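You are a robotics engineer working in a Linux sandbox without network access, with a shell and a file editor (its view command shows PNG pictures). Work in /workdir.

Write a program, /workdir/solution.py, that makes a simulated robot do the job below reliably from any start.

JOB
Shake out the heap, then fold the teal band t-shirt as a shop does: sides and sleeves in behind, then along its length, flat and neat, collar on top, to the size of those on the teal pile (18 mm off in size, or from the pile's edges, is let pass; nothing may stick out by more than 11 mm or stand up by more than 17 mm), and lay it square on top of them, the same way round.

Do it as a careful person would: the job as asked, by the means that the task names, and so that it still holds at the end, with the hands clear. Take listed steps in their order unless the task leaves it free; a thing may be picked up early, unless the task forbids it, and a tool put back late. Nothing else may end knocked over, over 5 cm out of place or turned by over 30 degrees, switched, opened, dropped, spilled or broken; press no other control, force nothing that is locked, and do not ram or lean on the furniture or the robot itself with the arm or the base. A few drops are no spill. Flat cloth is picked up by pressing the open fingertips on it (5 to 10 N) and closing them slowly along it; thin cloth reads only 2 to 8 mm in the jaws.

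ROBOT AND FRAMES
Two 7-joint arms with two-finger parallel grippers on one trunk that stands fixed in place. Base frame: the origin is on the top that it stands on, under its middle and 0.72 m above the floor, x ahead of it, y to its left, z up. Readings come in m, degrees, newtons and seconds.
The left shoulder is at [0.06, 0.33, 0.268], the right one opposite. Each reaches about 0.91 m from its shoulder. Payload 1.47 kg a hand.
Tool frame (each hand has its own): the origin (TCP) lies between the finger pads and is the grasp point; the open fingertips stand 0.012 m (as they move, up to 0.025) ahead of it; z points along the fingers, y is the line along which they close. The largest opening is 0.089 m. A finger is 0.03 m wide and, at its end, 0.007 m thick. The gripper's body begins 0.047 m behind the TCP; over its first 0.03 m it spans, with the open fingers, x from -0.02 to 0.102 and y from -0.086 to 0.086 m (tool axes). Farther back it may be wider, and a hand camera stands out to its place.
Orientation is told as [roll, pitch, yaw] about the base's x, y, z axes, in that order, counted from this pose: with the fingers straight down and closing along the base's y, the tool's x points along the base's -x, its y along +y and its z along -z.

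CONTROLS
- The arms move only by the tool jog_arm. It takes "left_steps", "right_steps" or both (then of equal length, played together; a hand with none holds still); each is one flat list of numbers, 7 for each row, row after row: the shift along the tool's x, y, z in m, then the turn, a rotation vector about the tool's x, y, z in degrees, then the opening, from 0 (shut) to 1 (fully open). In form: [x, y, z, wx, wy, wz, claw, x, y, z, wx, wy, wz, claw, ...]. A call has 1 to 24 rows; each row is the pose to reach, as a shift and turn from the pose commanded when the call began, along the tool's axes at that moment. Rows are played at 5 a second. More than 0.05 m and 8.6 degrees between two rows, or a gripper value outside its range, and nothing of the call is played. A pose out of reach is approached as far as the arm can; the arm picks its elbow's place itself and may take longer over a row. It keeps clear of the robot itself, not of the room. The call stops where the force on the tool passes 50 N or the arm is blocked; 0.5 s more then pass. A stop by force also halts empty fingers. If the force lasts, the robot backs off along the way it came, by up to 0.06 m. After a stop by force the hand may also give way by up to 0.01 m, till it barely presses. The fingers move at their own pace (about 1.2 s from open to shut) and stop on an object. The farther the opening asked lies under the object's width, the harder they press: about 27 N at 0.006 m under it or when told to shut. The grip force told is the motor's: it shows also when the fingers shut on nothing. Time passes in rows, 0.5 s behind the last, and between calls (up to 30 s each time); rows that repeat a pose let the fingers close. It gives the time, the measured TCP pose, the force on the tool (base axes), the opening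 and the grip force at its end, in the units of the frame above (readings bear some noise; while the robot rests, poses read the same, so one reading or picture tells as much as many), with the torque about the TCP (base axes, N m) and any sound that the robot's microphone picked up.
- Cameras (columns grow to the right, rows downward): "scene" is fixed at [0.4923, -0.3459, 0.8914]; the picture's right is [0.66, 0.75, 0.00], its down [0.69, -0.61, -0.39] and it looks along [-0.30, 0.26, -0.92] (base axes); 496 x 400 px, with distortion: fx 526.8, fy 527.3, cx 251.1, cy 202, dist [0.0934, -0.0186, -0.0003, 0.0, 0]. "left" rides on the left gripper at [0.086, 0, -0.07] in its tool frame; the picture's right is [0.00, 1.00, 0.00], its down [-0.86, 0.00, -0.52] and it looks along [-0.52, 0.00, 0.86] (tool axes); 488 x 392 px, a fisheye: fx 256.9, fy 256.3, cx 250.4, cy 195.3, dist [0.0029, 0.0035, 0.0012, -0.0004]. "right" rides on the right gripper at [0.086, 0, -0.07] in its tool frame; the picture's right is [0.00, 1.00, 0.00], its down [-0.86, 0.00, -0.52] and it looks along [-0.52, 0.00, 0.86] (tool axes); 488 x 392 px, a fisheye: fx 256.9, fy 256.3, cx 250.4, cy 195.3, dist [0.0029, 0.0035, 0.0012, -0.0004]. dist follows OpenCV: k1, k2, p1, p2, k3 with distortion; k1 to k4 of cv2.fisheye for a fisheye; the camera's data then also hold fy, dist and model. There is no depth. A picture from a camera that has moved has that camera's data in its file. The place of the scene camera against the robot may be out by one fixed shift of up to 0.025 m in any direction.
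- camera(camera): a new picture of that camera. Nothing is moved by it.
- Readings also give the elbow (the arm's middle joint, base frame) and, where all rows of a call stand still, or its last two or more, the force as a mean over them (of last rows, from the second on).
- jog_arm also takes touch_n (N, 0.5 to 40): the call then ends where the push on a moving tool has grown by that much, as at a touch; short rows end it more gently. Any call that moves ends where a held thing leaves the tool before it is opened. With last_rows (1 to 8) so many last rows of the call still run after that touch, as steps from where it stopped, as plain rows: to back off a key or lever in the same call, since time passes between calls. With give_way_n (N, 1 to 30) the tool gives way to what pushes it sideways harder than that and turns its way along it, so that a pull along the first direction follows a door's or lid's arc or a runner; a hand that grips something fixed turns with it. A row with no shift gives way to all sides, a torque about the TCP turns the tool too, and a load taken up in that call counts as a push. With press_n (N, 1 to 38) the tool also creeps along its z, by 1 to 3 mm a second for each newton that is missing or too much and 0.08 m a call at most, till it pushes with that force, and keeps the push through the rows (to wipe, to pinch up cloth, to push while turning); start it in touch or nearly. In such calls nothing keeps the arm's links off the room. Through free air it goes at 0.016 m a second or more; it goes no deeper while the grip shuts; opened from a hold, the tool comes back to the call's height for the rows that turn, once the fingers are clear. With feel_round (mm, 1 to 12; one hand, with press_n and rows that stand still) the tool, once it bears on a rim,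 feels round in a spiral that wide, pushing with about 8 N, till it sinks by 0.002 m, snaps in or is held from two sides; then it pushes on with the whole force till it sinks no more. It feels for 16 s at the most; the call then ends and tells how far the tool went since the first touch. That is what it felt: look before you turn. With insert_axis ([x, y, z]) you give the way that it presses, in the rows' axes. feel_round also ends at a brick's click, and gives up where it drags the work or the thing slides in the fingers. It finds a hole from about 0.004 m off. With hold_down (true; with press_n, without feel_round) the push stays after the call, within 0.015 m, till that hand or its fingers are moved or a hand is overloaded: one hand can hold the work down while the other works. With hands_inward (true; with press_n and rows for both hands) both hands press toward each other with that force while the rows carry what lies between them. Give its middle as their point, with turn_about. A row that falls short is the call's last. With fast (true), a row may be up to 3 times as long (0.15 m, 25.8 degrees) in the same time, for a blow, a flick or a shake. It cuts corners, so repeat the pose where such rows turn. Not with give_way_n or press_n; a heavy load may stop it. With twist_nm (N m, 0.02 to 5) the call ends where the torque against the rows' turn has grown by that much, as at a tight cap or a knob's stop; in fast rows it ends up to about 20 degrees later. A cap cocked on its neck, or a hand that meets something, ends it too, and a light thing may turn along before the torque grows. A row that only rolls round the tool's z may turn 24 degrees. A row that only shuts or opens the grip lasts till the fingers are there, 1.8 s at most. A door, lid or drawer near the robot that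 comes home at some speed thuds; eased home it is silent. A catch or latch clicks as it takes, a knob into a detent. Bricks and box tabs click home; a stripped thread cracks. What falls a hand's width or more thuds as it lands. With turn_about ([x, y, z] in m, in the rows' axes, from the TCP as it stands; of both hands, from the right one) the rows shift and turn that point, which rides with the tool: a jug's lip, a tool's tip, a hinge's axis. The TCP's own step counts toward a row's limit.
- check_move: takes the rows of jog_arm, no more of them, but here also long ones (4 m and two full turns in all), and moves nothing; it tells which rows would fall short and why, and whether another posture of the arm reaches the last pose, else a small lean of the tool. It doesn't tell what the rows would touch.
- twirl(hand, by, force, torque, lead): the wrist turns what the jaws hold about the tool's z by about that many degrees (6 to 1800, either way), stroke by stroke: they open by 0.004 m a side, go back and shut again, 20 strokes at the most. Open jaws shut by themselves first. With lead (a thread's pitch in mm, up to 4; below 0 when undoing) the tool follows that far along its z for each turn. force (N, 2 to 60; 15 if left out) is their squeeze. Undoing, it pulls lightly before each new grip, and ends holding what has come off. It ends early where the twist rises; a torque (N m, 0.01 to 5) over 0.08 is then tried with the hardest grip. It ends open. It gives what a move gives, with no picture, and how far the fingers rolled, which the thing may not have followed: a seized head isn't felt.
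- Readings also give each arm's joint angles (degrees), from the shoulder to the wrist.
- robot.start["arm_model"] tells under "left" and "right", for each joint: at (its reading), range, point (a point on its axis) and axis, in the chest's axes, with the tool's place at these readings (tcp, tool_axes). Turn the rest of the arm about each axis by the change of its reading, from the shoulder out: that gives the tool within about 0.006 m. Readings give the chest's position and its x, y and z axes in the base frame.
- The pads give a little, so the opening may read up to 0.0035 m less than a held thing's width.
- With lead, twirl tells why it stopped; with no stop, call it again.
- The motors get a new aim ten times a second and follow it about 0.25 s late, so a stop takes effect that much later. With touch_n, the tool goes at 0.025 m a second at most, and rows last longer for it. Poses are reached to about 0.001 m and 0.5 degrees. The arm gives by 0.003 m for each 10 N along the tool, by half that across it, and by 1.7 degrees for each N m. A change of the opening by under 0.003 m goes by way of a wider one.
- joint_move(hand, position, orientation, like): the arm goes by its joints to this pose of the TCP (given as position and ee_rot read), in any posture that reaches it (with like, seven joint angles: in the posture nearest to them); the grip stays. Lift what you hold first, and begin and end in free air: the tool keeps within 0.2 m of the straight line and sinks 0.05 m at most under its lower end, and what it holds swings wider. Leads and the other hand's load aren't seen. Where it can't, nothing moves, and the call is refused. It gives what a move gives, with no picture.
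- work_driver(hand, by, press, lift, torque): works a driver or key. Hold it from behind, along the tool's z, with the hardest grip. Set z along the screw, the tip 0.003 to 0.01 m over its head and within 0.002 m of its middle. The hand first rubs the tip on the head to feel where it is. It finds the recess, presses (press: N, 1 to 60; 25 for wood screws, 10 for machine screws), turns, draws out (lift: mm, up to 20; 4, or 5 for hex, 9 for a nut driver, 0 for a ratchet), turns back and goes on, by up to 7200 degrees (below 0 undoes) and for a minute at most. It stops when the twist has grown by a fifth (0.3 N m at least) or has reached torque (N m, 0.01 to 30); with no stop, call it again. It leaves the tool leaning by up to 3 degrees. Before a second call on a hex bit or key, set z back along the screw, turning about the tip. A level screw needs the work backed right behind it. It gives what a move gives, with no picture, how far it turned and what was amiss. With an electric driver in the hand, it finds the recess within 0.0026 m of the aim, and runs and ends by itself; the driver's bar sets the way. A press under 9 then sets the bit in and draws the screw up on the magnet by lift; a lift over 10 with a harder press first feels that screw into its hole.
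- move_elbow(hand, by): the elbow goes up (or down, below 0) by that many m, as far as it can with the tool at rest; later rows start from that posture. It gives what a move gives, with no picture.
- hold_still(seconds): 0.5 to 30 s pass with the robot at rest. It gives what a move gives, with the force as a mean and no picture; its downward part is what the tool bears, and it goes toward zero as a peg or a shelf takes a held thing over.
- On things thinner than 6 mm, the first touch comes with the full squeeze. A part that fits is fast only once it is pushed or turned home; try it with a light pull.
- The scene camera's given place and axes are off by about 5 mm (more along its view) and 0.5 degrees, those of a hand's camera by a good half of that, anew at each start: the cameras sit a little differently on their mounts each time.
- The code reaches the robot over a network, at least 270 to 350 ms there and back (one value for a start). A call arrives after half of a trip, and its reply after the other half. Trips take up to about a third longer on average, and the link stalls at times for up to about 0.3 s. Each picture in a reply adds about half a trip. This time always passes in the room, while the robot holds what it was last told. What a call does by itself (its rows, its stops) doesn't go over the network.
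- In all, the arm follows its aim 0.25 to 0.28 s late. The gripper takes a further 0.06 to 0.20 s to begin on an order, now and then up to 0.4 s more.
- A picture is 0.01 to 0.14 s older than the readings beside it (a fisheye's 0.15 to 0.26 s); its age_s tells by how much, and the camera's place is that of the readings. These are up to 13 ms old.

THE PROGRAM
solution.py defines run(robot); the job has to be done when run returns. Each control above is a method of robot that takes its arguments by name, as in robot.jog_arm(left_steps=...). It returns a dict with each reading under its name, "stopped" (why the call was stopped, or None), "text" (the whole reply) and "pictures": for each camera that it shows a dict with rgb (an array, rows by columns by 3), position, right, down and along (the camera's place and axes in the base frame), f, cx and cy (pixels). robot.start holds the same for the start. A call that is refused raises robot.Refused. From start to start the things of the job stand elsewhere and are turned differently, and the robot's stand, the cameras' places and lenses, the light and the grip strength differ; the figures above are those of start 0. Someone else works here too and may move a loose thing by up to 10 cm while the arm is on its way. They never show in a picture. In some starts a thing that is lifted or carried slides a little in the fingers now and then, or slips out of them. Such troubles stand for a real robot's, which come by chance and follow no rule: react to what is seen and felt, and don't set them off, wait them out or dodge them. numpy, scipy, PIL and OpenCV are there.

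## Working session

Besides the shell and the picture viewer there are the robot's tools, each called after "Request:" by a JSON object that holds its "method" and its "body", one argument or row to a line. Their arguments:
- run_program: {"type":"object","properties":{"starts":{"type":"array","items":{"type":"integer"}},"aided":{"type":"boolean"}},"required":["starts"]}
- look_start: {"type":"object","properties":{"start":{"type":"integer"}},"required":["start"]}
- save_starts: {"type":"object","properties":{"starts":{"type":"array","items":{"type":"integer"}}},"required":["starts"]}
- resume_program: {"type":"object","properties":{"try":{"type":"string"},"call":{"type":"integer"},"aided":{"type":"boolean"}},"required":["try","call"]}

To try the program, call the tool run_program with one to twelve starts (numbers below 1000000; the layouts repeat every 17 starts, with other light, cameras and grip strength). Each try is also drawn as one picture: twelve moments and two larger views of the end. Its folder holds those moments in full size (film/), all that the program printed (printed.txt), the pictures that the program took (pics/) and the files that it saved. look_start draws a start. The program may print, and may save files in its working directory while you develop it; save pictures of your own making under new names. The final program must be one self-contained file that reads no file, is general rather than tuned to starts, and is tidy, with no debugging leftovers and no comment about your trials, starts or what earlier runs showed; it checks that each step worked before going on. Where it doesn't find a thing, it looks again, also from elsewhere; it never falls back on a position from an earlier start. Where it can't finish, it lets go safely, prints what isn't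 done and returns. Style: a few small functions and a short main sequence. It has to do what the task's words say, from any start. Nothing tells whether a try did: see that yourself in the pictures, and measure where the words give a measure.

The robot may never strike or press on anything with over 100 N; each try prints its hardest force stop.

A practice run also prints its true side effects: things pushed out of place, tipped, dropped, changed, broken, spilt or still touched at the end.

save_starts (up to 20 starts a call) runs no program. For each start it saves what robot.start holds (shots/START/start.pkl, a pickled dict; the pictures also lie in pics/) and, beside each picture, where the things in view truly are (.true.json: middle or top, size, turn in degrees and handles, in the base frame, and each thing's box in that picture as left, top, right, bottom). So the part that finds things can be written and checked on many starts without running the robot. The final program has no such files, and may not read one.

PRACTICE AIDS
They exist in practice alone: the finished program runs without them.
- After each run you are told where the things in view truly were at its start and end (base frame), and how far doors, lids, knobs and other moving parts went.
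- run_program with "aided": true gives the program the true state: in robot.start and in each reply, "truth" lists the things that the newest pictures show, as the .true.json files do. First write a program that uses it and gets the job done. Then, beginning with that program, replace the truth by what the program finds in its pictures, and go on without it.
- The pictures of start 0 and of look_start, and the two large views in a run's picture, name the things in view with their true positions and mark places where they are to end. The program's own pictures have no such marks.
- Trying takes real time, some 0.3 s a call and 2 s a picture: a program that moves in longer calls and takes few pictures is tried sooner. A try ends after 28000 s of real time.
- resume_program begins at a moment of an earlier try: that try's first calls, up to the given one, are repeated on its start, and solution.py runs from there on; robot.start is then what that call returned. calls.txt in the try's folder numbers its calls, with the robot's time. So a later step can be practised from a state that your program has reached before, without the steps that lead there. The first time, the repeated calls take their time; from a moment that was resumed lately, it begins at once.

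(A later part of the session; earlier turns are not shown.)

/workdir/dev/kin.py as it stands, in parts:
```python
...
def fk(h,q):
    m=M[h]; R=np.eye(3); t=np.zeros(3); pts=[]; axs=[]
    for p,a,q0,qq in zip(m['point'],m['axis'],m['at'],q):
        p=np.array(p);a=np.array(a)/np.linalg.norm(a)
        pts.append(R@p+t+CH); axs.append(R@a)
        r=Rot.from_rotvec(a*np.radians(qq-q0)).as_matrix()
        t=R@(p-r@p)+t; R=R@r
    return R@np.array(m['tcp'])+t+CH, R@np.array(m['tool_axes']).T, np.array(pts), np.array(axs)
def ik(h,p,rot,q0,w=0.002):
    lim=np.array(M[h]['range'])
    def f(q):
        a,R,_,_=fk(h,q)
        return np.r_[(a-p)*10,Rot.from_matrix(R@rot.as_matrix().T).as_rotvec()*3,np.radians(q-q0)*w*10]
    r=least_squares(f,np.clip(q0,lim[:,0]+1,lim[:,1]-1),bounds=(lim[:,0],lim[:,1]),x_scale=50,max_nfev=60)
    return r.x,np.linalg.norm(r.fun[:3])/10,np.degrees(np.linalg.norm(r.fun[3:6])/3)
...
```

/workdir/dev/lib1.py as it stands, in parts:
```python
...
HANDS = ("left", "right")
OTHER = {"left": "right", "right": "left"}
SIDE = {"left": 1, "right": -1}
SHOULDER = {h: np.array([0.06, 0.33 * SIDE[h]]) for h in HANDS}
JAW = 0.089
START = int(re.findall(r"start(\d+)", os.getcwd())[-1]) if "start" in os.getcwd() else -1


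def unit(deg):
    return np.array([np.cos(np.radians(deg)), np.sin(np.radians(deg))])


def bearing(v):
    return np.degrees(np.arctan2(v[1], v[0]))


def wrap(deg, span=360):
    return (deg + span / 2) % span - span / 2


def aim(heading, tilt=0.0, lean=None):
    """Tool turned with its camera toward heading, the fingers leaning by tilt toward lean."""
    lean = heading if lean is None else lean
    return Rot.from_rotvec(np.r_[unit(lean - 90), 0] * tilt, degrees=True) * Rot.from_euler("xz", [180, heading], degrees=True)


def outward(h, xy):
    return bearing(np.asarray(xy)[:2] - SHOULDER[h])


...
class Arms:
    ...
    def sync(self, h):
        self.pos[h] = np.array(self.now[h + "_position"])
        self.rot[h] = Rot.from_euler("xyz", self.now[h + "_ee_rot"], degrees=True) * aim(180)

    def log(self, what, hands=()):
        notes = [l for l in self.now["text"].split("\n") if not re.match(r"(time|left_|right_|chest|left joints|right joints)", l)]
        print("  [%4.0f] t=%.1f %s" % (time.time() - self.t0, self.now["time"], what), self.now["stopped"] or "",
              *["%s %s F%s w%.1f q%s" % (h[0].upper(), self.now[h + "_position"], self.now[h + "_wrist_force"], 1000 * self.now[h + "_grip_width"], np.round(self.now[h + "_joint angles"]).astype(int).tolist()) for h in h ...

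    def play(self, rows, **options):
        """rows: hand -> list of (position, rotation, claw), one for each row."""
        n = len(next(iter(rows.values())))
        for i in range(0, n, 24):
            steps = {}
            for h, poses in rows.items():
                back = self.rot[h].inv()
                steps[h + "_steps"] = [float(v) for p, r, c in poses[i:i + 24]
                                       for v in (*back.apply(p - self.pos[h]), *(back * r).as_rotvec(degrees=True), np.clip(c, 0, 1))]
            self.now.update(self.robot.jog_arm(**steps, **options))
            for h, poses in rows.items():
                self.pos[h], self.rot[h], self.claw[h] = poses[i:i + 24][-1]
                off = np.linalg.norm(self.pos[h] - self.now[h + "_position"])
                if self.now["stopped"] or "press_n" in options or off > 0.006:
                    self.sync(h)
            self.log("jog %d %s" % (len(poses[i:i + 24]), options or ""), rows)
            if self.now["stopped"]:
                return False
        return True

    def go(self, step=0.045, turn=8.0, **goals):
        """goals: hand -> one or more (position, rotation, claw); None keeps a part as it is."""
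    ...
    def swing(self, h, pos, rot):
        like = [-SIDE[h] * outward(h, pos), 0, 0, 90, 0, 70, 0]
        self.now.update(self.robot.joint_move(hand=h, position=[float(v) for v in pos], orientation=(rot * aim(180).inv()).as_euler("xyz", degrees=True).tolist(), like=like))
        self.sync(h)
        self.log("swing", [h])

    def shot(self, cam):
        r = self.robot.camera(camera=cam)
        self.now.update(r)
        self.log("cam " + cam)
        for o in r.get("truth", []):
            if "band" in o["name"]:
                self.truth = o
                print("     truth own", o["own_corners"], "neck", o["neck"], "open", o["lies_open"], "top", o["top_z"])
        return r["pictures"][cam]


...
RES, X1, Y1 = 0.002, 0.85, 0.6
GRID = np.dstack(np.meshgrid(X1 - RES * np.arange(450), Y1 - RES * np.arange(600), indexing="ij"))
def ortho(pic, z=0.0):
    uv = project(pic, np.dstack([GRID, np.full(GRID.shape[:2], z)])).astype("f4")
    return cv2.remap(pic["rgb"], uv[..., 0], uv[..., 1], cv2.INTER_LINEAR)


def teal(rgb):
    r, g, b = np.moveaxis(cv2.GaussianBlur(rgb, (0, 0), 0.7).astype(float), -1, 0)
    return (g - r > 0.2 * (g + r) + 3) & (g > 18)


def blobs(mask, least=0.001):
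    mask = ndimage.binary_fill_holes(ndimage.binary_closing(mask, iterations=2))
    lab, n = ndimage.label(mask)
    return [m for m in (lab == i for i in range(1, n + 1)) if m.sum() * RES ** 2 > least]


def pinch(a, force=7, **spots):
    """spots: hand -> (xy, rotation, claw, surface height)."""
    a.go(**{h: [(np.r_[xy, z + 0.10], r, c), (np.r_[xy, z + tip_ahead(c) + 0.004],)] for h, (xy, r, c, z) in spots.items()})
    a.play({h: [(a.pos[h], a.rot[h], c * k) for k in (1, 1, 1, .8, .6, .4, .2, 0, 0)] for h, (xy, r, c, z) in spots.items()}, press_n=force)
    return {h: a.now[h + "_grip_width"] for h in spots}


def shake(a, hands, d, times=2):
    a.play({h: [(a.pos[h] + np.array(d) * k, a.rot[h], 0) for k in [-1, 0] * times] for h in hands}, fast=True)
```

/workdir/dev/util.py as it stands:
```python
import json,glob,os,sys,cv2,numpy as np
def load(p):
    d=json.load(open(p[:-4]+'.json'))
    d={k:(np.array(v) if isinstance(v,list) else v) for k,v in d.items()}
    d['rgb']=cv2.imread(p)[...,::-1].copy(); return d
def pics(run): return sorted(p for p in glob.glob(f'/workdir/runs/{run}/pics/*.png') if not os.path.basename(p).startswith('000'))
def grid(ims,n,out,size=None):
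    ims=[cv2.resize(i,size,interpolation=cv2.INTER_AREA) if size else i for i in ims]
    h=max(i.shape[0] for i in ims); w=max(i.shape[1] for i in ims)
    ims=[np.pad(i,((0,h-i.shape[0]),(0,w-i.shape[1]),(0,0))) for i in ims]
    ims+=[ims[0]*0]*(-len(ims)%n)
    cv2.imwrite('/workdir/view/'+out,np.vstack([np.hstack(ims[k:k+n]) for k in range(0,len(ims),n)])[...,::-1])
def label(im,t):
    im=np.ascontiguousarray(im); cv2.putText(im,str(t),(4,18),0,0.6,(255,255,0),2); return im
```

```bash
cd /workdir; python3 - <<'E'
s=open('dev/lib1.py').read()
s=s.replace('''JAW = 0.089
''','''JAW = 0.089
TIP = 0.0245
LOG = open("log.txt", "a") if "runs" in os.getcwd() else None


def say(*a):
    print(*a, file=LOG, flush=True)


''')
s=s.replace('print("  [%4.0f]','say("  [%4.0f]').replace(', *notes, flush=True)',', *notes)').replace('print("     truth','say("     truth')
s=s.replace('''        self.pos[h] = np.array(self.now[h + "_position"])
''','''        push = np.array(self.now[h + "_wrist_force"])
        self.pos[h] = np.array(self.now[h + "_position"]) - [0, 0, 0.0003 * push[2] if push[2] > 2 else 0]
''')
s=s.replace('"press_n" in options or off > 0.006','"press_n" in options or off > 0.008')
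s=s.replace('''        self.log("cam " + cam)
''','''        self.log("cam " + cam + " #%d" % len([f for f in os.listdir("pics") if f.endswith("png")]))
''')
i=s.index('def pinch')
s=s[:i]+'''
def shake(a, hands, d, times=2):
    a.play({h: [(a.pos[h] + np.array(d) * k, a.rot[h], 0) for k in [-1, 0] * times] for h in hands}, fast=True)


def reach_tilt(h, p):
    """The least lean of the fingers away from the shoulder with which the wrist is in easy reach."""
    r = np.linalg.norm(np.asarray(p)[:2] - SHOULDER[h])
    for t in sorted(range(-30, 101, 5), key=abs):
        s, c = np.sin(np.radians(t)), np.cos(np.radians(t))
        wr, wz = r - 0.247 * s - 0.076 * c, p[2] + 0.247 * c - 0.076 * s - 0.268
        if 0.17 < np.hypot(wr, wz) < 0.615 and (wr > 0.12 or t <= 0):
            return t
    return 90


def pose(h, p, heading=None, claw=None, tilt=None):
    out = outward(h, p)
    return np.array(p, float), aim(out if heading is None else heading, reach_tilt(h, p) if tilt is None else tilt, out), claw


def jaw_heading(h, xy, closing):
    out = outward(h, xy)
    return out + wrap(closing + 90 - out, 180)


def pinch(a, others={}, claw=0.45, thick=0.008, **spots):
    """spots: hand -> (xy, heading)."""
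    goals = dict(others)
    for h, (xy, hd) in spots.items():
        p, r, _ = pose(h, np.r_[xy, TIP + thick], hd)
        p[2] = thick + TIP * -r.apply([0, 0, 1])[2] + 0.015 * abs(r.apply([1, 0, 0])[2]) + 0.024 * abs(r.apply([0, 1, 0])[2]) + 0.002
        p[:2] -= TIP * r.apply([0, 0, 1])[:2]
        goals[h] = [(p + [0, 0, 0.08], r, claw), (p + [0, 0, 0.015],), (p,)]
    a.go(**goals)
    a.play({h: [(a.pos[h], a.rot[h], c) for c in (claw, claw, claw, 0)] for h in spots}, press_n=7)
    return {h: a.now[h + "_grip_width"] for h in spots}
'''
open('dev/lib1.py','w').write(s)
E
cat > dev/x4.py <<'E'

def view_pose(h, xy, z=0.45):
    return np.r_[xy, z], aim(outward(h, xy), 14), 1.0


def shirt_mask(pic, z=0.004):
    m = teal(ortho(pic, z)) & (GRID[..., 1] < PILE_Y) & (GRID[..., 0] < 0.8)
    bs = blobs(m)
    return max(bs, key=lambda b: b.sum()) if bs else m


PILE_Y = 0.13
XM = 0.38


def lay_tip(a, h, long):
    """Hang from hand h, shake, drag toward its own side; the other hand then looks."""
    o, s = OTHER[h], SIDE[h]
    top, run = (0.66, 0.42) if long else (0.46, 0.3)
    y0 = -0.33 if h == "left" else 0.08
    if not long and h == "left":
        y0 = -0.28
    park = ([0.3, 0.4, 0.4], aim(0, 14), 1.0) if o == "left" else ([0.27, -0.55, 0.45], aim(-30, 14), 1.0)
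    a.go(**{h: [(a.pos[h] + [0, 0, 0.1],), pose(h, [XM, y0 + 0.06 * s, top])], o: [(a.pos[o] + [0, 0, 0.06],), park]})
    shake(a, [h], [0, 0, 0.13], 2)
    end = np.array([XM, y0 + s * run, top - run + 0.02])
    look = view_pose(o, [XM - 0.03, y0 + s * 0.03], 0.36)
    a.go(**{h: [pose(h, [XM, y0, top]), pose(h, (end + [XM, y0, top]) / 2), pose(h, end)], o: [(), (), look]})
    pic = a.shot(o)
    pts = GRID[shirt_mask(pic)]
    d = np.linalg.norm(pts - end[:2], axis=1)
    keep = (pts - end[:2])[:, 1] * s < 0
    d[~keep] = 0
    tip = pts[np.argmax(d)]
    inward = pts[np.linalg.norm(pts - tip, axis=1) < 0.05].mean(0) - tip
    inward /= np.linalg.norm(inward)
    say("TIP", tip, inward, "length", d.max() + end[2] * 0.9)
    spot = tip + 0.018 * inward
    w = pinch(a, **{o: (spot, jaw_heading(o, spot, bearing(inward) + (90 if VAR % 2 else 0)))})
    return np.hypot(d.max(), end[2])


def release(a, hands):
    a.go(**{h: (None, None, 0.5) for h in hands})


def overview(a):
    a.go(**{h: [(a.pos[h] + [0, 0, 0.07],), view_pose(h, [0.36, -0.05 + 0.15 * SIDE[h]], 0.5)] for h in HANDS})
    return a.shot("left"), a.shot("right")


def run(robot):
    global VAR
    VAR = [9, 10, 13, 14, 15, 7, 26, 27, 30, 31, 32, 24].index(START)
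    a = Arms(robot)
    a.swing("right", *view_pose("right", [0.36, -0.3], 0.42)[:2])
    a.swing("left", *view_pose("left", [0.36, 0.1], 0.42)[:2])
    m = shirt_mask(a.shot("right"), 0.03)
    c = GRID[m].mean(0) + ([0, 0] if VAR < 4 else 0.045 * unit(90 * (VAR // 2)))
    z = 0.1 if VAR < 4 else 0.085
    a.go(left=[pose("left", np.r_[c, 0.2], claw=0.45), pose("left", np.r_[c, z]), (None, None, 0)], right=[([0.27, -0.55, 0.45], aim(-30, 14))])
    lay_tip(a, "left", False)
    release(a, ["left"])
    L = lay_tip(a, "right", True)
    say("chord", L)
    mid, half = -0.1, 0.2
    def both(x, z, half, skew=0.0, hd=None):
        return {h: pose(h, [x - skew * SIDE[h], mid + half * SIDE[h], z], heading=hd) for h in HANDS}
    g = both(0.5, 0.48, min(L / 2, 0.26))
    a.go(**{h: [(a.pos[h] + [0, 0, 0.08],), g[h]] for h in HANDS})
    a.go(**{h: (a.pos[h] + [0, 0.09 * SIDE[h], 0],) for h in HANDS}, step=0.01, touch_n=4)
    half = (a.pos["left"][1] - a.pos["right"][1]) / 2
    say("TAUT", 2 * half)
    half -= 0.01
    a.go(**both(0.52, 0.48, half))
    shake(a, HANDS, [0.12, 0, 0.05], 2)
    a.shot("left"); a.shot("scene")
    g1, g2 = both(0.62, 0.42, half), both(0.25, 0.04, half, 0.04)
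    a.go(**{h: [g1[h], g2[h]] for h in HANDS})
    release(a, HANDS)
    overview(a)
    for k in range(2):
        own = np.array(a.truth["own_corners"])[:, :2]
        mask = shirt_mask(a.shot("right"))
        dist = ndimage.distance_transform_edt(mask) * RES
        depth = [dist[int((X1 - p[0]) / RES), int((Y1 - p[1]) / RES)] for p in own]
        pair = min([(0, 3), (1, 2)], key=lambda ij: depth[ij[0]] + depth[ij[1]] + 0.02 * (own[ij[0], 0] + own[ij[1], 0]))
        pair = sorted(pair, key=lambda i: -own[i, 1])
        say("PAIR", pair, depth)
        pts = GRID[mask]
        spots = {}
        for h, i in zip(HANDS, pair):
            inward = pts[np.linalg.norm(pts - own[i], axis=1) < 0.06].mean(0) - own[i]
            inward /= np.linalg.norm(inward)
            spot = own[i] + 0.018 * inward
            spots[h] = (spot, jaw_heading(h, spot, bearing(inward)))
        pinch(a, **spots)
        g = both(0.52, 0.6, 0.17)
        a.go(**{h: [(a.pos[h] + [0, 0, 0.1],), g[h]] for h in HANDS})
        a.go(**{h: (a.pos[h] + [0, 0.08 * SIDE[h], 0],) for h in HANDS}, step=0.01, touch_n=3)
        half = (a.pos["left"][1] - a.pos["right"][1]) / 2
        say("TAUT", 2 * half)
        half -= 0.012
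        a.go(**both(0.52, 0.6, half))
        shake(a, HANDS, [0.1, 0, 0.06], 2)
        a.shot("scene")
        skew = 0.04 if pair[0] > 1 else -0.04
        g1, g2 = both(0.68, 0.56, half), both(0.23, 0.04, half - 0.005, skew)
        gm = both(0.45, 0.27, half)
        a.go(**{h: [g1[h], gm[h], g2[h]] for h in HANDS})
        release(a, HANDS)
        overview(a)
        if a.truth["lies_open"] > 0.85:
            break
E
cat dev/lib1.py dev/x4.py > solution.py
cat > dev/fake.py <<'E'
"""A kinematic stand-in for the robot, to catch programming errors before a real try."""
import sys,pickle,numpy as np
sys.path.insert(0,'/workdir/dev')
from scipy.spatial.transform import Rotation as Rot
import kin
D=Rot.from_matrix(np.diag([-1.,1,-1]))
class Refused(Exception): pass
class Fake:
    Refused=Refused
    def __init__(s,start,pic_fn=None,ik=True):
        s.start=pickle.load(open(f'/workdir/shots/{start}/start.pkl','rb')); s.r=dict(s.start); s.pic_fn=pic_fn; s.ik=ik; s.n=0
        s.p={h:np.array(s.r[h+'_position']) for h in('left','right')}; s.R={h:Rot.from_euler('xyz',s.r[h+'_ee_rot'],degrees=True)*D for h in s.p}
        s.q={h:np.array(s.r[h+'_joint angles']) for h in s.p}; s.c={h:1 for h in s.p}
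    def out(s,**k):
        for h in s.p:
            s.r[h+'_position']=s.p[h].round(4).tolist(); s.r[h+'_ee_rot']=(s.R[h]*D.inv()).as_euler('xyz',degrees=True).tolist()
            s.r[h+'_joint angles']=s.q[h].tolist(); s.r[h+'_grip_width']=max(0.0035,s.c[h]*0.089); s.r[h+'_grasp_force']=27 if s.c[h]==0 else 0
        return dict(s.r,**{'pictures':{},**k})
    def jog_arm(s,left_steps=None,right_steps=None,fast=False,**o):
        s.n+=1; rows={h:np.reshape(v,(-1,7)) for h,v in (('left',left_steps),('right',right_steps)) if v is not None}
        assert len({len(v) for v in rows.values()})==1
        n=len(next(iter(rows.values()))); assert 1<=n<=24
        p0=dict(s.p);R0=dict(s.R);k=3 if fast else 1
        for i in range(n):
            for h,v in rows.items():
                p=p0[h]+R0[h].apply(v[i,:3]);R=R0[h]*Rot.from_rotvec(v[i,3:6],degrees=True)
                assert np.linalg.norm(p-s.p[h])<=0.05*k and np.degrees((R*s.R[h].inv()).magnitude())<=8.6*k and 0<=v[i,6]<=1,(h,i)
                s.p[h],s.R[h],s.c[h]=p,R,v[i,6]
                if s.ik and (i%2==0 or i==n-1):
                    s.q[h],e,er=kin.ik(h,p,R,s.q[h])
                    if e>0.004 or er>2: print('  !! IK call',s.n,'row',i,h,p.round(3),round(e,3),round(er,1),s.q[h].round())
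            if s.ik and (i%2==0 or i==n-1):
                d=gap(s.q)
                if d<0.02: print('  !! arms close call',s.n,'row',i,round(d,3),s.p['left'].round(2),s.p['right'].round(2))
        s.r['time']+=0.85+0.2*n
        return s.out()
    def joint_move(s,hand,position,orientation,like=None):
        s.p[hand]=np.array(position);s.R[hand]=Rot.from_euler('xyz',orientation,degrees=True)*D
        s.q[hand],e,er=kin.ik(hand,s.p[hand],s.R[hand],np.array(like,float))
        if e>0.004: print('  !! IK swing',hand,e)
        return s.out()
    def hold_still(s,seconds): return s.out()
    def camera(s,camera):
        pic=dict(s.start['pictures'][camera])
        if camera!='scene':
            R=s.R[camera]; pic.update(position=s.p[camera]+R.apply([.086,0,-.07]),right=R.apply([0,1,0]),down=R.apply([-.8557,0,-.5175]),along=R.apply([-.5175,0,.8557]))
            if s.pic_fn: pic['rgb']=s.pic_fn(pic)
        return s.out(pictures={camera:pic},truth=[{'name':'band','own_corners':[[.25,-.3,0],[.55,-.3,0],[.6,.1,0],[.2,.1,0]],'neck':0,'lies_open':0.9,'top_z':0}])
def balls(h,q):
    p,R,pts,_=kin.fk(h,q)
    seg=lambda a,b,r,n:[(*(a+(b-a)*t),r) for t in np.linspace(0,1,n)]
    return np.array(seg(pts[0]*[1,1,0],pts[0],.06,4)+seg(pts[0],pts[3],.06,5)+seg(pts[3],pts[5],.055,6)+seg(pts[5],pts[6],.05,2)+seg(pts[6],p-R[:,2]*.06,.05,3)+[(*p,.025),(*(p+R@[.086,0,-.07]),.025)])
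def gap(q):
    a,b=balls('left',q['left']),balls('right',q['right'])
    return (np.linalg.norm(a[:,None,:3]-b[None,:,:3],axis=2)-a[:,None,3]-b[None,:,3]).min()
def painter(fn):
    def paint(pic):
        v,u=np.mgrid[:392,:488]; x=(u-pic['cx'])/pic['f']; y=(v-pic['cy'])/pic['fy']; t=np.hypot(x,y)+1e-9
        d=(np.sin(t)/t*x)[...,None]*pic['right']+(np.sin(t)/t*y)[...,None]*pic['down']+np.cos(t)[...,None]*pic['along']
        k=-pic['position'][2]/np.minimum(d[...,2],-1e-3); return fn(pic['position'][:2]+d[...,:2]*k[...,None])
    return paint
E
python3 - <<'E'
import sys; sys.path.insert(0,'dev')
import fake, solution as S, numpy as np
S.START=9; S.say=lambda *a:None
f=fake.Fake(9,fake.painter(lambda P:np.where(((abs(P[...,0]-.42)<.12)&(abs(P[...,1]+.12)<.14))[...,None],[35,105,90],[170,155,130]).astype('u1')))
S.run(f); print(f.r['time'])
E
```

```text
/workdir/solution.py:281: RuntimeWarning: Mean of empty slice.
  inward = pts[np.linalg.norm(pts - own[i], axis=1) < 0.06].mean(0) - own[i]
numpy/_core/_methods.py:136: RuntimeWarning: invalid value encountered in divide
  ret = um.true_divide(
Traceback (most recent call last):
  File "<stdin>", line 5, in <module>
  File "/workdir/solution.py", line 285, in run
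    pinch(a, **spots)
    ~~~~~^^^^^^^^^^^^
  File "/workdir/solution.py", line 182, in pinch
    p, r, _ = pose(h, np.r_[xy, TIP + thick], hd)
              ~~~~^^^^^^^^^^^^^^^^^^^^^^^^^^^^^^^
  File "/workdir/solution.py", line 170, in pose
    return np.array(p, float), aim(out if heading is None else heading, reach_tilt(h, p) if tilt is None else tilt, out), claw
                               ~~~^^^^^^^^^^^^^^^^^^^^^^^^^^^^^^^^^^^^^^^^^^^^^^^^^^^^^^^^^^^^^^^^^^^^^^^^^^^^^^^^^^^^^^
  File "/workdir/solution.py", line 38, in aim
    return Rot.from_rotvec(np.r_[unit(lean - 90), 0] * tilt, degrees=True) * Rot.from_euler("xz", [180, heading], degrees=True)
           ~~~~~~~~~~~~~~~~~~~~~~~~~~~~~~~~~~~~~~~~~~~~~~~~~~~~~~~~~~~~~~~~^~~~~~~~~~~~~~~~~~~~~~~~~~~~~~~~~~~~~~~~~~~~~~~~~~~~
  File "scipy/spatial/transform/_rotation.pyx", line 2692, in scipy.spatial.transform._rotation.Rotation.__mul__
  File "scipy/spatial/transform/_rotation.pyx", line 870, in scipy.spatial.transform._rotation.Rotation.__init__
ValueError: Found zero norm quaternions in `quat`.
```

```bash
cd /workdir; sed -i 's/\[\[.25,-.3,0\],\[.55,-.3,0\],\[.6,.1,0\],\[.2,.1,0\]\]/[[.31,-.25,0],[.53,-.25,0],[.53,.01,0],[.31,.01,0]]/' dev/fake.py
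python3 - <<'E'
s=open('dev/x4.py').read()
s=s.replace('''    w = pinch(a, **{o: (spot, jaw_heading(o, spot, bearing(inward) + (90 if VAR % 2 else 0)))})
''','''    HD[h] = outward(h, end)
    HD[o] = jaw_heading(o, spot, bearing(inward) + (90 if VAR % 2 else 0))
    w = pinch(a, **{o: (spot, HD[o])})
''').replace('XM = 0.38\n','XM = 0.38\nHD = {}\n').replace('heading=hd) for','heading=HD[h]) for')
s=s.replace('''spots[h] = (spot, jaw_heading(h, spot, bearing(inward)))
''','''line = bearing(own[pair[0]] - own[pair[1]])
            spots[h] = (spot, jaw_heading(h, spot, line + 90))
            HD[h] = spots[h][1] + 90 - line
''')
open('dev/x4.py','w').write(s)
E
cat dev/lib1.py dev/x4.py > solution.py
python3 - <<'E'
import sys; sys.path.insert(0,'dev')
import fake, solution as S, numpy as np
for st in (9,10):
  S.START=st; S.say=lambda *a:None
  f=fake.Fake(9,fake.painter(lambda P:np.where(((abs(P[...,0]-.42)<.12)&(abs(P[...,1]+.12)<.14))[...,None],[35,105,90],[170,155,130]).astype('u1')))
  S.run(f); print(f.r['time'])
E
```

```text
  !! arms close call 20 row 8 0.012 [ 0.32 -0.    0.11] [ 0.32 -0.24  0.11]
  !! arms close call 20 row 10 0.012 [ 0.32 -0.    0.05] [ 0.32 -0.24  0.05]
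  !! arms close call 20 row 11 0.012 [ 0.32 -0.    0.03] [ 0.32 -0.24  0.03]
  !! arms close call 21 row 0 0.012 [ 0.32 -0.    0.03] [ 0.32 -0.24  0.03]
  !! arms close call 21 row 2 0.012 [ 0.32 -0.    0.03] [ 0.32 -0.24  0.03]
  !! arms close call 21 row 3 0.012 [ 0.32 -0.    0.03] [ 0.32 -0.24  0.03]
  !! arms close call 22 row 0 0.012 [ 0.32 -0.    0.07] [ 0.32 -0.24  0.07]
  !! arms close call 22 row 2 0.012 [ 0.32 -0.    0.13] [ 0.32 -0.24  0.13]
72.19999999999997
  !! arms close call 20 row 8 0.012 [ 0.32 -0.    0.11] [ 0.32 -0.24  0.11]
  !! arms close call 20 row 10 0.012 [ 0.32 -0.    0.05] [ 0.32 -0.24  0.05]
  !! arms close call 20 row 11 0.012 [ 0.32 -0.    0.03] [ 0.32 -0.24  0.03]
  !! arms close call 21 row 0 0.012 [ 0.32 -0.    0.03] [ 0.32 -0.24  0.03]
  !! arms close call 21 row 2 0.012 [ 0.32 -0.    0.03] [ 0.32 -0.24  0.03]
  !! arms close call 21 row 3 0.012 [ 0.32 -0.    0.03] [ 0.32 -0.24  0.03]
  !! arms close call 22 row 0 0.012 [ 0.32 -0.    0.07] [ 0.32 -0.24  0.07]
  !! arms close call 22 row 2 0.012 [ 0.32 -0.    0.13] [ 0.32 -0.24  0.13]
73.39999999999998
```

Request:
{"method": "run_program", "body": {
  "starts": [9,10,13,14,15,7,26,27,30,31,32,24],
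  "aided": true
}}

```text
start 9: the program ran to its end; ended at 147 s after 54 calls; force stops 0; side effects: none; picture: runs/007_start9/film.png
truly, at the start (base frame, m): teal band t-shirt middle [0.617, -0.155, 0.035], its own corners (two of the hem, then the upper outer ends) [[0.536, -0.16, 0.002], [0.609, -0.133, 0.001], [0.644, -0.251, 0.001], [0.548, -0.09, 0.003]], the middle of its top edge [0.714, -0.196, 0.002], 17% lying open; folded teal t-shirt middle [0.54, 0.341, 0.031], turned 106.0 degrees
truly, at the end (base frame, m): teal band t-shirt middle [0.498, 0.114, 0.021], its own corners (two of the hem, then the upper outer ends) [[0.433, 0.211, 0.002], [0.382, 0.145, 0.002], [0.52, 0.157, 0.001], [0.653, 0.135, 0.045]], the middle of its top edge [0.608, 0.057, 0.008], 34% lying open

start 10: the program ran to its end; ended at 139 s after 54 calls; force stops 0; side effects: none; picture: runs/007_start10/film.png
truly, at the start (base frame, m): teal band t-shirt middle [0.608, -0.146, 0.035], its own corners (two of the hem, then the upper outer ends) [[0.527, -0.15, 0.002], [0.601, -0.124, 0.001], [0.634, -0.243, 0.001], [0.54, -0.079, 0.003]], the middle of its top edge [0.705, -0.189, 0.002], 17% lying open
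truly, at the end (base frame, m): teal band t-shirt middle [0.451, 0.09, 0.015], its own corners (two of the hem, then the upper outer ends) [[0.628, 0.132, 0.002], [0.528, 0.144, 0.027], [0.171, 0.139, 0.006], [0.665, 0.051, 0.022]], the middle of its top edge [0.42, 0.166, 0.026], 34% lying open

start 13: the program ran to its end; ended at 141 s after 54 calls; force stops 0; side effects: none; picture: runs/007_start13/film.png
truly, at the start (base frame, m): teal band t-shirt middle [0.602, -0.129, 0.035], its own corners (two of the hem, then the upper outer ends) [[0.524, -0.11, 0.002], [0.602, -0.106, 0.001], [0.601, -0.229, 0.001], [0.556, -0.046, 0.003]], the middle of its top edge [0.684, -0.196, 0.002], 17% lying open
truly, at the end (base frame, m): teal band t-shirt middle [0.381, -0.117, 0.006], its own corners (two of the hem, then the upper outer ends) [[0.517, 0.132, 0.006], [0.291, 0.077, 0.008], [0.183, -0.303, 0.02], [0.641, -0.143, 0.008]], the middle of its top edge [0.417, -0.32, 0.002], 86% lying open

start 14: the program ran to its end; ended at 138 s after 54 calls; force stops 0; side effects: none; picture: runs/007_start14/film.png
truly, at the start (base frame, m): teal band t-shirt middle [0.628, -0.122, 0.035], its own corners (two of the hem, then the upper outer ends) [[0.548, -0.114, 0.002], [0.625, -0.1, 0.001], [0.64, -0.222, 0.001], [0.571, -0.047, 0.003]], the middle of its top edge [0.718, -0.179, 0.002], 17% lying open; folded teal t-shirt middle [0.557, 0.3, 0.031], turned 97.0 degrees; folded teal t-shirt middle [0.557, 0.291, 0.01], turned 95.0 degrees
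truly, at the end (base frame, m): teal band t-shirt middle [0.41, 0.107, 0.015], its own corners (two of the hem, then the upper outer ends) [[0.632, 0.065, 0.003], [0.461, 0.044, 0.002], [0.182, 0.134, 0.012], [0.59, 0.167, 0.008]], the middle of its top edge [0.35, 0.221, 0.003], 40% lying open

start 15: the program ran to its end; ended at 143 s after 54 calls; force stops 0; side effects: none; picture: runs/007_start15/film.png
truly, at the start (base frame, m): teal band t-shirt middle [0.618, -0.157, 0.035], its own corners (two of the hem, then the upper outer ends) [[0.54, -0.135, 0.002], [0.618, -0.134, 0.001], [0.612, -0.257, 0.001], [0.575, -0.073, 0.003]], the middle of its top edge [0.697, -0.228, 0.002], 17% lying open
truly, at the end (base frame, m): teal band t-shirt middle [0.388, -0.077, 0.006], its own corners (two of the hem, then the upper outer ends) [[0.243, -0.295, 0.013], [0.517, -0.291, 0.002], [0.641, -0.065, 0.003], [0.184, 0.065, 0.018]], the middle of its top edge [0.428, 0.12, 0.003], 83% lying open
truly, parts that move: office chair seat turns from 0 (shut) to 90 (open) degrees: 0 at the start, 0 to 0 on the way, 0 at the end

start 7: the program crashed; ended at 62 s after 29 calls; force stops 6, the hardest at 65 N; side effects: none; picture: runs/007_start7/film.png
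truly, at the start (base frame, m): teal band t-shirt middle [0.576, -0.214, 0.035], its own corners (two of the hem, then the upper outer ends) [[0.497, -0.199, 0.002], [0.575, -0.191, 0.001], [0.579, -0.314, 0.001], [0.526, -0.134, 0.003]], the middle of its top edge [0.66, -0.279, 0.002], 17% lying open; folded teal t-shirt middle [0.455, 0.29, 0.031], turned 80.0 degrees
truly, at the end (base frame, m): teal band t-shirt middle [0.363, -0.036, 0.021], its own corners (two of the hem, then the upper outer ends) [[0.309, -0.076, 0.031], [0.434, -0.165, 0.003], [0.427, -0.064, 0.001], [0.246, -0.078, 0.001]], the middle of its top edge [0.379, -0.113, 0.002], 25% lying open
solution.py:284: RuntimeWarning: Mean of empty slice.
  inward = pts[np.linalg.norm(pts - own[i], axis=1) < 0.06].mean(0) - own[i]
  ret = um.true_divide(
Traceback (most recent call last):
  File "solution.py", line 290, in run
    pinch(a, **spots)
    ~~~~~^^^^^^^^^^^^
  File "solution.py", line 182, in pinch
    p, r, _ = pose(h, np.r_[xy, TIP + thick], hd)
              ~~~~^^^^^^^^^^^^^^^^^^^^^^^^^^^^^^^
  File "solution.py", line 170, in pose
    return np.array(p, float), aim(out if heading is None else heading, reach_tilt(h, p) if tilt is None else tilt, out), claw
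                               ~~~^^^^^^^^^^^^^^^^^^^^^^^^^^^^^^^^^^^^^^^^^^^^^^^^^^^^^^^^^^^^^^^^^^^^^^^^^^^^^^^^^^^^^^
  File "solution.py", line 38, in aim
    return Rot.from_rotvec(np.r_[unit(lean - 90), 0] * tilt, degrees=True) * Rot.from_euler("xz", [180, heading], degrees=True)
           ~~~~~~~~~~~~~~~~~~~~~~~~~~~~~~~~~~~~~~~~~~~~~~~~~~~~~~~~~~~~~~~~^~~~~~~~~~~~~~~~~~~~~~~~~~~~~~~~~~~~~~~~~~~~~~~~~~~~
  File "scipy/spatial/transform/_rotation.pyx", line 2692, in scipy.spatial.transform._rotation.Rotation.__mul__
  File "scipy/spatial/transform/_rotation.pyx", line 870, in scipy.spatial.transform._rotation.Rotation.__init__
ValueError: Found zero norm quaternions in `quat`.

start 26: the program ran to its end; ended at 138 s after 54 calls; force stops 0; side effects: none; picture: runs/007_start26/film.png
truly, at the start (base frame, m): teal band t-shirt middle [0.617, -0.155, 0.035], its own corners (two of the hem, then the upper outer ends) [[0.536, -0.16, 0.002], [0.609, -0.133, 0.001], [0.644, -0.251, 0.001], [0.548, -0.09, 0.003]], the middle of its top edge [0.714, -0.196, 0.002], 17% lying open; folded teal t-shirt middle [0.54, 0.341, 0.031], turned 106.0 degrees; folded teal t-shirt middle [0.541, 0.332, 0.01], turned 103.0 degrees
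truly, at the end (base frame, m): teal band t-shirt middle [0.364, -0.165, 0.007], its own corners (two of the hem, then the upper outer ends) [[0.261, 0.053, 0.006], [0.513, 0.069, 0.007], [0.619, -0.257, 0.001], [0.162, -0.245, 0.018]], the middle of its top edge [0.388, -0.24, 0.014], 72% lying open

start 27: the program ran to its end; ended at 139 s after 54 calls; force stops 0; side effects: none; picture: runs/007_start27/film.png
truly, at the start (base frame, m): teal band t-shirt middle [0.608, -0.146, 0.035], its own corners (two of the hem, then the upper outer ends) [[0.527, -0.15, 0.002], [0.601, -0.124, 0.001], [0.634, -0.243, 0.001], [0.54, -0.08, 0.003]], the middle of its top edge [0.705, -0.189, 0.002], 17% lying open; folded teal t-shirt middle [0.544, 0.262, 0.031], turned 107.0 degrees; folded teal t-shirt middle [0.545, 0.253, 0.01], turned 105.0 degrees
truly, at the end (base frame, m): teal band t-shirt middle [0.343, -0.158, 0.007], its own corners (two of the hem, then the upper outer ends) [[0.241, 0.089, 0.025], [0.415, 0.034, 0.002], [0.58, -0.232, 0.004], [0.224, -0.232, 0.001]], the middle of its top edge [0.359, -0.355, 0.002], 73% lying open

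start 30: the program crashed; ended at 75 s after 29 calls; force stops 0; side effects: none; picture: runs/007_start30/film.png
truly, at the start (base frame, m): teal band t-shirt middle [0.603, -0.128, 0.035], its own corners (two of the hem, then the upper outer ends) [[0.524, -0.11, 0.002], [0.602, -0.105, 0.001], [0.601, -0.229, 0.001], [0.556, -0.046, 0.003]], the middle of its top edge [0.684, -0.196, 0.002], 17% lying open; folded teal t-shirt middle [0.541, 0.346, 0.031], turned 107.0 degrees; folded teal t-shirt middle [0.543, 0.336, 0.01], turned 104.0 degrees
truly, at the end (base frame, m): teal band t-shirt middle [0.292, 0.218, 0.02], its own corners (two of the hem, then the upper outer ends) [[0.469, 0.235, 0.048], [0.38, 0.234, 0.001], [0.329, 0.28, 0.005], [0.388, 0.187, 0.001]], the middle of its top edge [0.29, 0.272, 0.002], 21% lying open
truly, parts that move: office chair seat turns from 0 (shut) to 90 (open) degrees: 0 at the start, 0 to 0 on the way, 0 at the end
solution.py:284: RuntimeWarning: Mean of empty slice.
  inward = pts[np.linalg.norm(pts - own[i], axis=1) < 0.06].mean(0) - own[i]
  ret = um.true_divide(
Traceback (most recent call last):
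  File "solution.py", line 290, in run
    pinch(a, **spots)
    ~~~~~^^^^^^^^^^^^
  File "solution.py", line 182, in pinch
    p, r, _ = pose(h, np.r_[xy, TIP + thick], hd)
              ~~~~^^^^^^^^^^^^^^^^^^^^^^^^^^^^^^^
  File "solution.py", line 170, in pose
    return np.array(p, float), aim(out if heading is None else heading, reach_tilt(h, p) if tilt is None else tilt, out), claw
                               ~~~^^^^^^^^^^^^^^^^^^^^^^^^^^^^^^^^^^^^^^^^^^^^^^^^^^^^^^^^^^^^^^^^^^^^^^^^^^^^^^^^^^^^^^
  File "solution.py", line 38, in aim
    return Rot.from_rotvec(np.r_[unit(lean - 90), 0] * tilt, degrees=True) * Rot.from_euler("xz", [180, heading], degrees=True)
           ~~~~~~~~~~~~~~~~~~~~~~~~~~~~~~~~~~~~~~~~~~~~~~~~~~~~~~~~~~~~~~~~^~~~~~~~~~~~~~~~~~~~~~~~~~~~~~~~~~~~~~~~~~~~~~~~~~~~
  File "scipy/spatial/transform/_rotation.pyx", line 2692, in scipy.spatial.transform._rotation.Rotation.__mul__
  File "scipy/spatial/transform/_rotation.pyx", line 870, in scipy.spatial.transform._rotation.Rotation.__init__
ValueError: Found zero norm quaternions in `quat`.

start 31: the program crashed; ended at 77 s after 29 calls; force stops 1, the hardest at 50 N; side effects: none; picture: runs/007_start31/film.png
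truly, at the start (base frame, m): teal band t-shirt middle [0.628, -0.122, 0.035], its own corners (two of the hem, then the upper outer ends) [[0.548, -0.114, 0.002], [0.625, -0.1, 0.001], [0.64, -0.222, 0.001], [0.571, -0.047, 0.003]], the middle of its top edge [0.718, -0.179, 0.002], 17% lying open; folded teal t-shirt middle [0.557, 0.3, 0.031], turned 97.0 degrees; folded teal t-shirt middle [0.557, 0.291, 0.01], turned 95.0 degrees
truly, at the end (base frame, m): teal band t-shirt middle [0.33, 0.238, 0.022], its own corners (two of the hem, then the upper outer ends) [[0.347, 0.189, 0.002], [0.243, 0.204, 0.008], [0.496, 0.145, 0.019], [0.384, 0.206, 0.001]], the middle of its top edge [0.445, 0.269, 0.043], 26% lying open
truly, parts that move: office chair seat turns from 0 (shut) to 90 (open) degrees: 0 at the start, 0 to 0 on the way, 0 at the end
solution.py:284: RuntimeWarning: Mean of empty slice.
  inward = pts[np.linalg.norm(pts - own[i], axis=1) < 0.06].mean(0) - own[i]
  ret = um.true_divide(
Traceback (most recent call last):
  File "solution.py", line 290, in run
    pinch(a, **spots)
    ~~~~~^^^^^^^^^^^^
  File "solution.py", line 182, in pinch
    p, r, _ = pose(h, np.r_[xy, TIP + thick], hd)
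              ~~~~^^^^^^^^^^^^^^^^^^^^^^^^^^^^^^^
  File "solution.py", line 170, in pose
    return np.array(p, float), aim(out if heading is None else heading, reach_tilt(h, p) if tilt is None else tilt, out), claw
                               ~~~^^^^^^^^^^^^^^^^^^^^^^^^^^^^^^^^^^^^^^^^^^^^^^^^^^^^^^^^^^^^^^^^^^^^^^^^^^^^^^^^^^^^^^
  File "solution.py", line 38, in aim
    return Rot.from_rotvec(np.r_[unit(lean - 90), 0] * tilt, degrees=True) * Rot.from_euler("xz", [180, heading], degrees=True)
           ~~~~~~~~~~~~~~~~~~~~~~~~~~~~~~~~~~~~~~~~~~~~~~~~~~~~~~~~~~~~~~~~^~~~~~~~~~~~~~~~~~~~~~~~~~~~~~~~~~~~~~~~~~~~~~~~~~~~
  File "scipy/spatial/transform/_rotation.pyx", line 2692, in scipy.spatial.transform._rotation.Rotation.__mul__
  File "scipy/spatial/transform/_rotation.pyx", line 870, in scipy.spatial.transform._rotation.Rotation.__init__
ValueError: Found zero norm quaternions in `quat`.

start 32: the program ran to its end; ended at 133 s after 54 calls; force stops 0; side effects: none; picture: runs/007_start32/film.png
truly, at the start (base frame, m): teal band t-shirt middle [0.618, -0.157, 0.035], its own corners (two of the hem, then the upper outer ends) [[0.54, -0.135, 0.002], [0.618, -0.134, 0.001], [0.612, -0.257, 0.001], [0.575, -0.073, 0.003]], the middle of its top edge [0.697, -0.228, 0.002], 17% lying open
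truly, at the end (base frame, m): teal band t-shirt middle [0.393, -0.073, 0.007], its own corners (two of the hem, then the upper outer ends) [[0.548, -0.306, 0.006], [0.229, -0.291, 0.011], [0.208, 0.087, 0.018], [0.641, -0.055, 0.001]], the middle of its top edge [0.437, 0.11, 0.005], 83% lying open
truly, parts that move: office chair seat turns from 0 (shut) to 90 (open) degrees: 0 at the start, 0 to 0 on the way, 0 at the end

start 24: the program ran to its end; ended at 145 s after 54 calls; force stops 0; side effects: none; picture: runs/007_start24/film.png
truly, at the start (base frame, m): teal band t-shirt middle [0.576, -0.214, 0.035], its own corners (two of the hem, then the upper outer ends) [[0.497, -0.199, 0.002], [0.575, -0.191, 0.001], [0.579, -0.314, 0.001], [0.526, -0.134, 0.003]], the middle of its top edge [0.66, -0.279, 0.002], 17% lying open; folded teal t-shirt middle [0.455, 0.29, 0.031], turned 80.0 degrees; folded teal t-shirt middle [0.457, 0.293, 0.01], turned 78.0 degrees
truly, at the end (base frame, m): teal band t-shirt middle [0.32, -0.021, 0.007], its own corners (two of the hem, then the upper outer ends) [[0.527, -0.204, 0.002], [0.246, -0.309, 0.009], [0.167, 0.093, 0.02], [0.481, 0.124, 0.001]], the middle of its top edge [0.21, 0.167, 0.002], 70% lying open
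```

```bash
cd /workdir; sed 's/ F\[[^]]*\]//g; s/ q\[[^]]*\]//g' runs/007_start15/log.txt | cut -c1-210 | head -48; cat > dev/sheet.py <<'E'
import sys; sys.path.insert(0,'/workdir/dev')
from util import *
import lib1 as L
def crop(p,z=0.004): return L.ortho(load(p),z)[60:420,130:560]
if __name__=='__main__':
    run=sys.argv[1]; idx=eval(sys.argv[2]); starts=sys.argv[3:]
    ims=[]
    for s in starts:
        ps=pics(f'{run}_start{s}')
        for k in idx:
            if k>=len(ps): ims.append(np.zeros((10,10,3),'u1')); continue
            im=load(ps[k])['rgb'] if 'scene' in ps[k] else crop(ps[k])
            ims.append(label(cv2.resize(im,(300,251),interpolation=cv2.INTER_AREA),f'{s}:{k}'))
    grid(ims,len(idx),'a.png')
E
ls runs/007_start15/pics | grep png | tr '\n' ' '; python3 dev/sheet.py 007 [1,2,4,6,10,14] 9 10 13 14 15 7
```

```text
  [   4] t=3.6 swing  R [0.3597, -0.3001, 0.4195] w89.0
  [   8] t=7.2 swing  L [0.36, 0.1003, 0.4202] w89.0
  [  11] t=7.2 cam right #4  taken
     truth own [[0.54, -0.135, 0.002], [0.618, -0.134, 0.001], [0.612, -0.257, 0.001], [0.575, -0.073, 0.003]] neck [0.697, -0.228, 0.002] open 0.17 top 0.128
  [  57] t=12.7 jog 13   L [0.5525, -0.1561, 0.086] w3.2 R [0.2713, -0.552, 0.449] w89.0
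  [ 110] t=15.8 jog 11   L [0.3787, -0.2168, 0.4608] w3.2 R [0.2726, -0.5497, 0.4483] w89.0
  [ 148] t=18.6 jog 4 {'fast': True}  L [0.3795, -0.2304, 0.4631] w2.8
  [ 222] t=23.4 jog 15   L [0.3795, 0.0284, 0.1753] w2.8 R [0.3508, -0.246, 0.3617] w89.0
  [ 229] t=23.4 cam right #5  taken
     truth own [[0.337, -0.086, 0.002], [0.375, -0.21, 0.002], [0.444, -0.081, 0.001], [0.339, -0.004, 0.001]] neck [0.38, -0.173, 0.007] open 0.19 top 0.164
TIP [ 0.376 -0.21 ] [0.1532588  0.98818609] length 0.39203477997902847
  [ 263] t=26.6 jog 9   R [0.3809, -0.1902, 0.0346] w40.5
  [ 365] t=33.0 jog 4 {'press_n': 7}  R [0.3833, -0.1881, 0.0283] w5.5
  [ 392] t=34.7 jog 1   L [0.3793, 0.0283, 0.175] w44.8
  [ 461] t=39.0 jog 16   R [0.3823, 0.0209, 0.6572] w5.2 L [0.2972, 0.3999, 0.4004] w88.8
  [ 489] t=41.6 jog 4 {'fast': True}  R [0.3797, 0.0235, 0.6589] w5.2
  [ 544] t=46.9 jog 17   R [0.3785, -0.3421, 0.2594] w5.0 L [0.3472, 0.053, 0.359] w88.8
  [ 550] t=46.9 cam left #6  taken
     truth own [[0.344, -0.332, 0.002], [0.371, -0.35, 0.225], [0.347, -0.139, 0.016], [0.351, 0.007, 0.005]] neck [0.447, -0.176, 0.013] open 0.28 top 0.25
TIP [0.354 0.004] [-0.12807923 -0.99176394] length 0.5789811589058163
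  [ 577] t=50.1 jog 9   L [0.3519, -0.0139, 0.0338] w40.4
  [ 659] t=55.9 jog 4 {'press_n': 7}  L [0.3537, -0.016, 0.0279] w3.5
chord 0.4319861108878386
  [ 710] t=59.9 jog 12   L [0.4976, 0.1157, 0.4799] w3.5 R [0.499, -0.3143, 0.4782] w5.0
  [ 754] t=63.9 jog 9 {'touch_n': 4} stopped in row 8 (left hand): the force on the tool changed by as much as was asked; the commanded pose now lies on the row's line, as far along as the tool got L [0.4998, 0
TAUT 0.5589
  [ 762] t=64.9 jog 1   L [0.5203, 0.1701, 0.4819] w3.5 R [0.5198, -0.3702, 0.4793] w2.1
  [ 788] t=67.2 jog 4 {'fast': True}  L [0.5175, 0.1741, 0.4761] w3.5 R [0.5211, -0.3723, 0.4772] w2.1
  [ 794] t=67.2 cam left #7  taken
     truth own [[0.444, -0.14, 0.274], [0.511, -0.369, 0.435], [0.674, -0.19, 0.177], [0.513, 0.175, 0.448]] neck [0.576, 0.055, 0.224] open 0.38 top 0.468
  [ 800] t=67.2 cam scene #8  taken
     truth own [[0.482, -0.142, 0.269], [0.51, -0.368, 0.435], [0.505, -0.213, 0.141], [0.513, 0.176, 0.448]] neck [0.524, 0.052, 0.223] open 0.19 top 0.468
  [ 840] t=72.4 jog 16   L [0.207, 0.1729, 0.0411] w3.5 R [0.2861, -0.3731, 0.0371] w2.1
  [ 863] t=74.2 jog 1   L [0.2066, 0.1733, 0.0407] w44.5 R [0.2879, -0.3735, 0.0379] w44.1
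  [ 879] t=77.7 jog 12   L [0.3589, 0.1003, 0.4985] w88.7 R [0.3628, -0.2, 0.498] w88.8
  [ 881] t=77.7 cam left #9  taken
     truth own [[0.329, -0.139, 0.002], [0.285, -0.369, 0.002], [0.554, -0.175, 0.001], [0.169, 0.133, 0.003]] neck [0.425, 0.073, 0.002] open 0.65 top 0.025
  [ 884] t=77.7 cam right #10  taken
     truth own [[0.329, -0.139, 0.002], [0.285, -0.369, 0.002], [0.554, -0.175, 0.001], [0.169, 0.133, 0.003]] neck [0.425, 0.073, 0.002] open 0.65 top 0.025
  [ 886] t=77.7 cam right #11  taken
     truth own [[0.329, -0.139, 0.002], [0.285, -0.369, 0.002], [0.554, -0.175, 0.001], [0.169, 0.133, 0.003]] neck [0.425, 0.073, 0.002] open 0.65 top 0.025
PAIR [2, 1] [np.float64(0.1009752444909147), np.float64(0.006324555320336759), np.float64(0.0), np.float64(0.0)]
  [ 896] t=83.2 jog 15   L [0.5368, -0.1651, 0.0344] w39.7 R [0.2849, -0.356, 0.0347] w40.0
  [ 964] t=89.7 jog 4 {'press_n': 7}  L [0.5378, -0.1672, 0.0274] w4.2 R [0.2857, -0.3566, 0.0274] w6.1
  [1000] t=93.7 jog 15   L [0.5253, 0.0639, 0.5992] w4.2 R [0.521, -0.2677, 0.5976] w5.6
  [1019] t=96.6 jog 9 {'touch_n': 3} stopped in row 6 (left hand): the force on the tool changed by as much as was asked; the commanded pose now lies on the row's line, as far along as the tool got L [0.5224, 0
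TAUT 0.4098
  [1032] t=98.4 jog 1   L [0.5206, 0.0943, 0.5997] w4.2 R [0.5201, -0.2923, 0.5985] w5.6
000_left.png 000_right.png 000_scene.png 004_right.png 011_right.png 022_left.png 031_left.png 032_scene.png 037_left.png 038_right.png 039_right.png 049_scene.png 054_left.png 055_right.png 056_right.png 066_scene.png 071_left.png 072_right.png 
```

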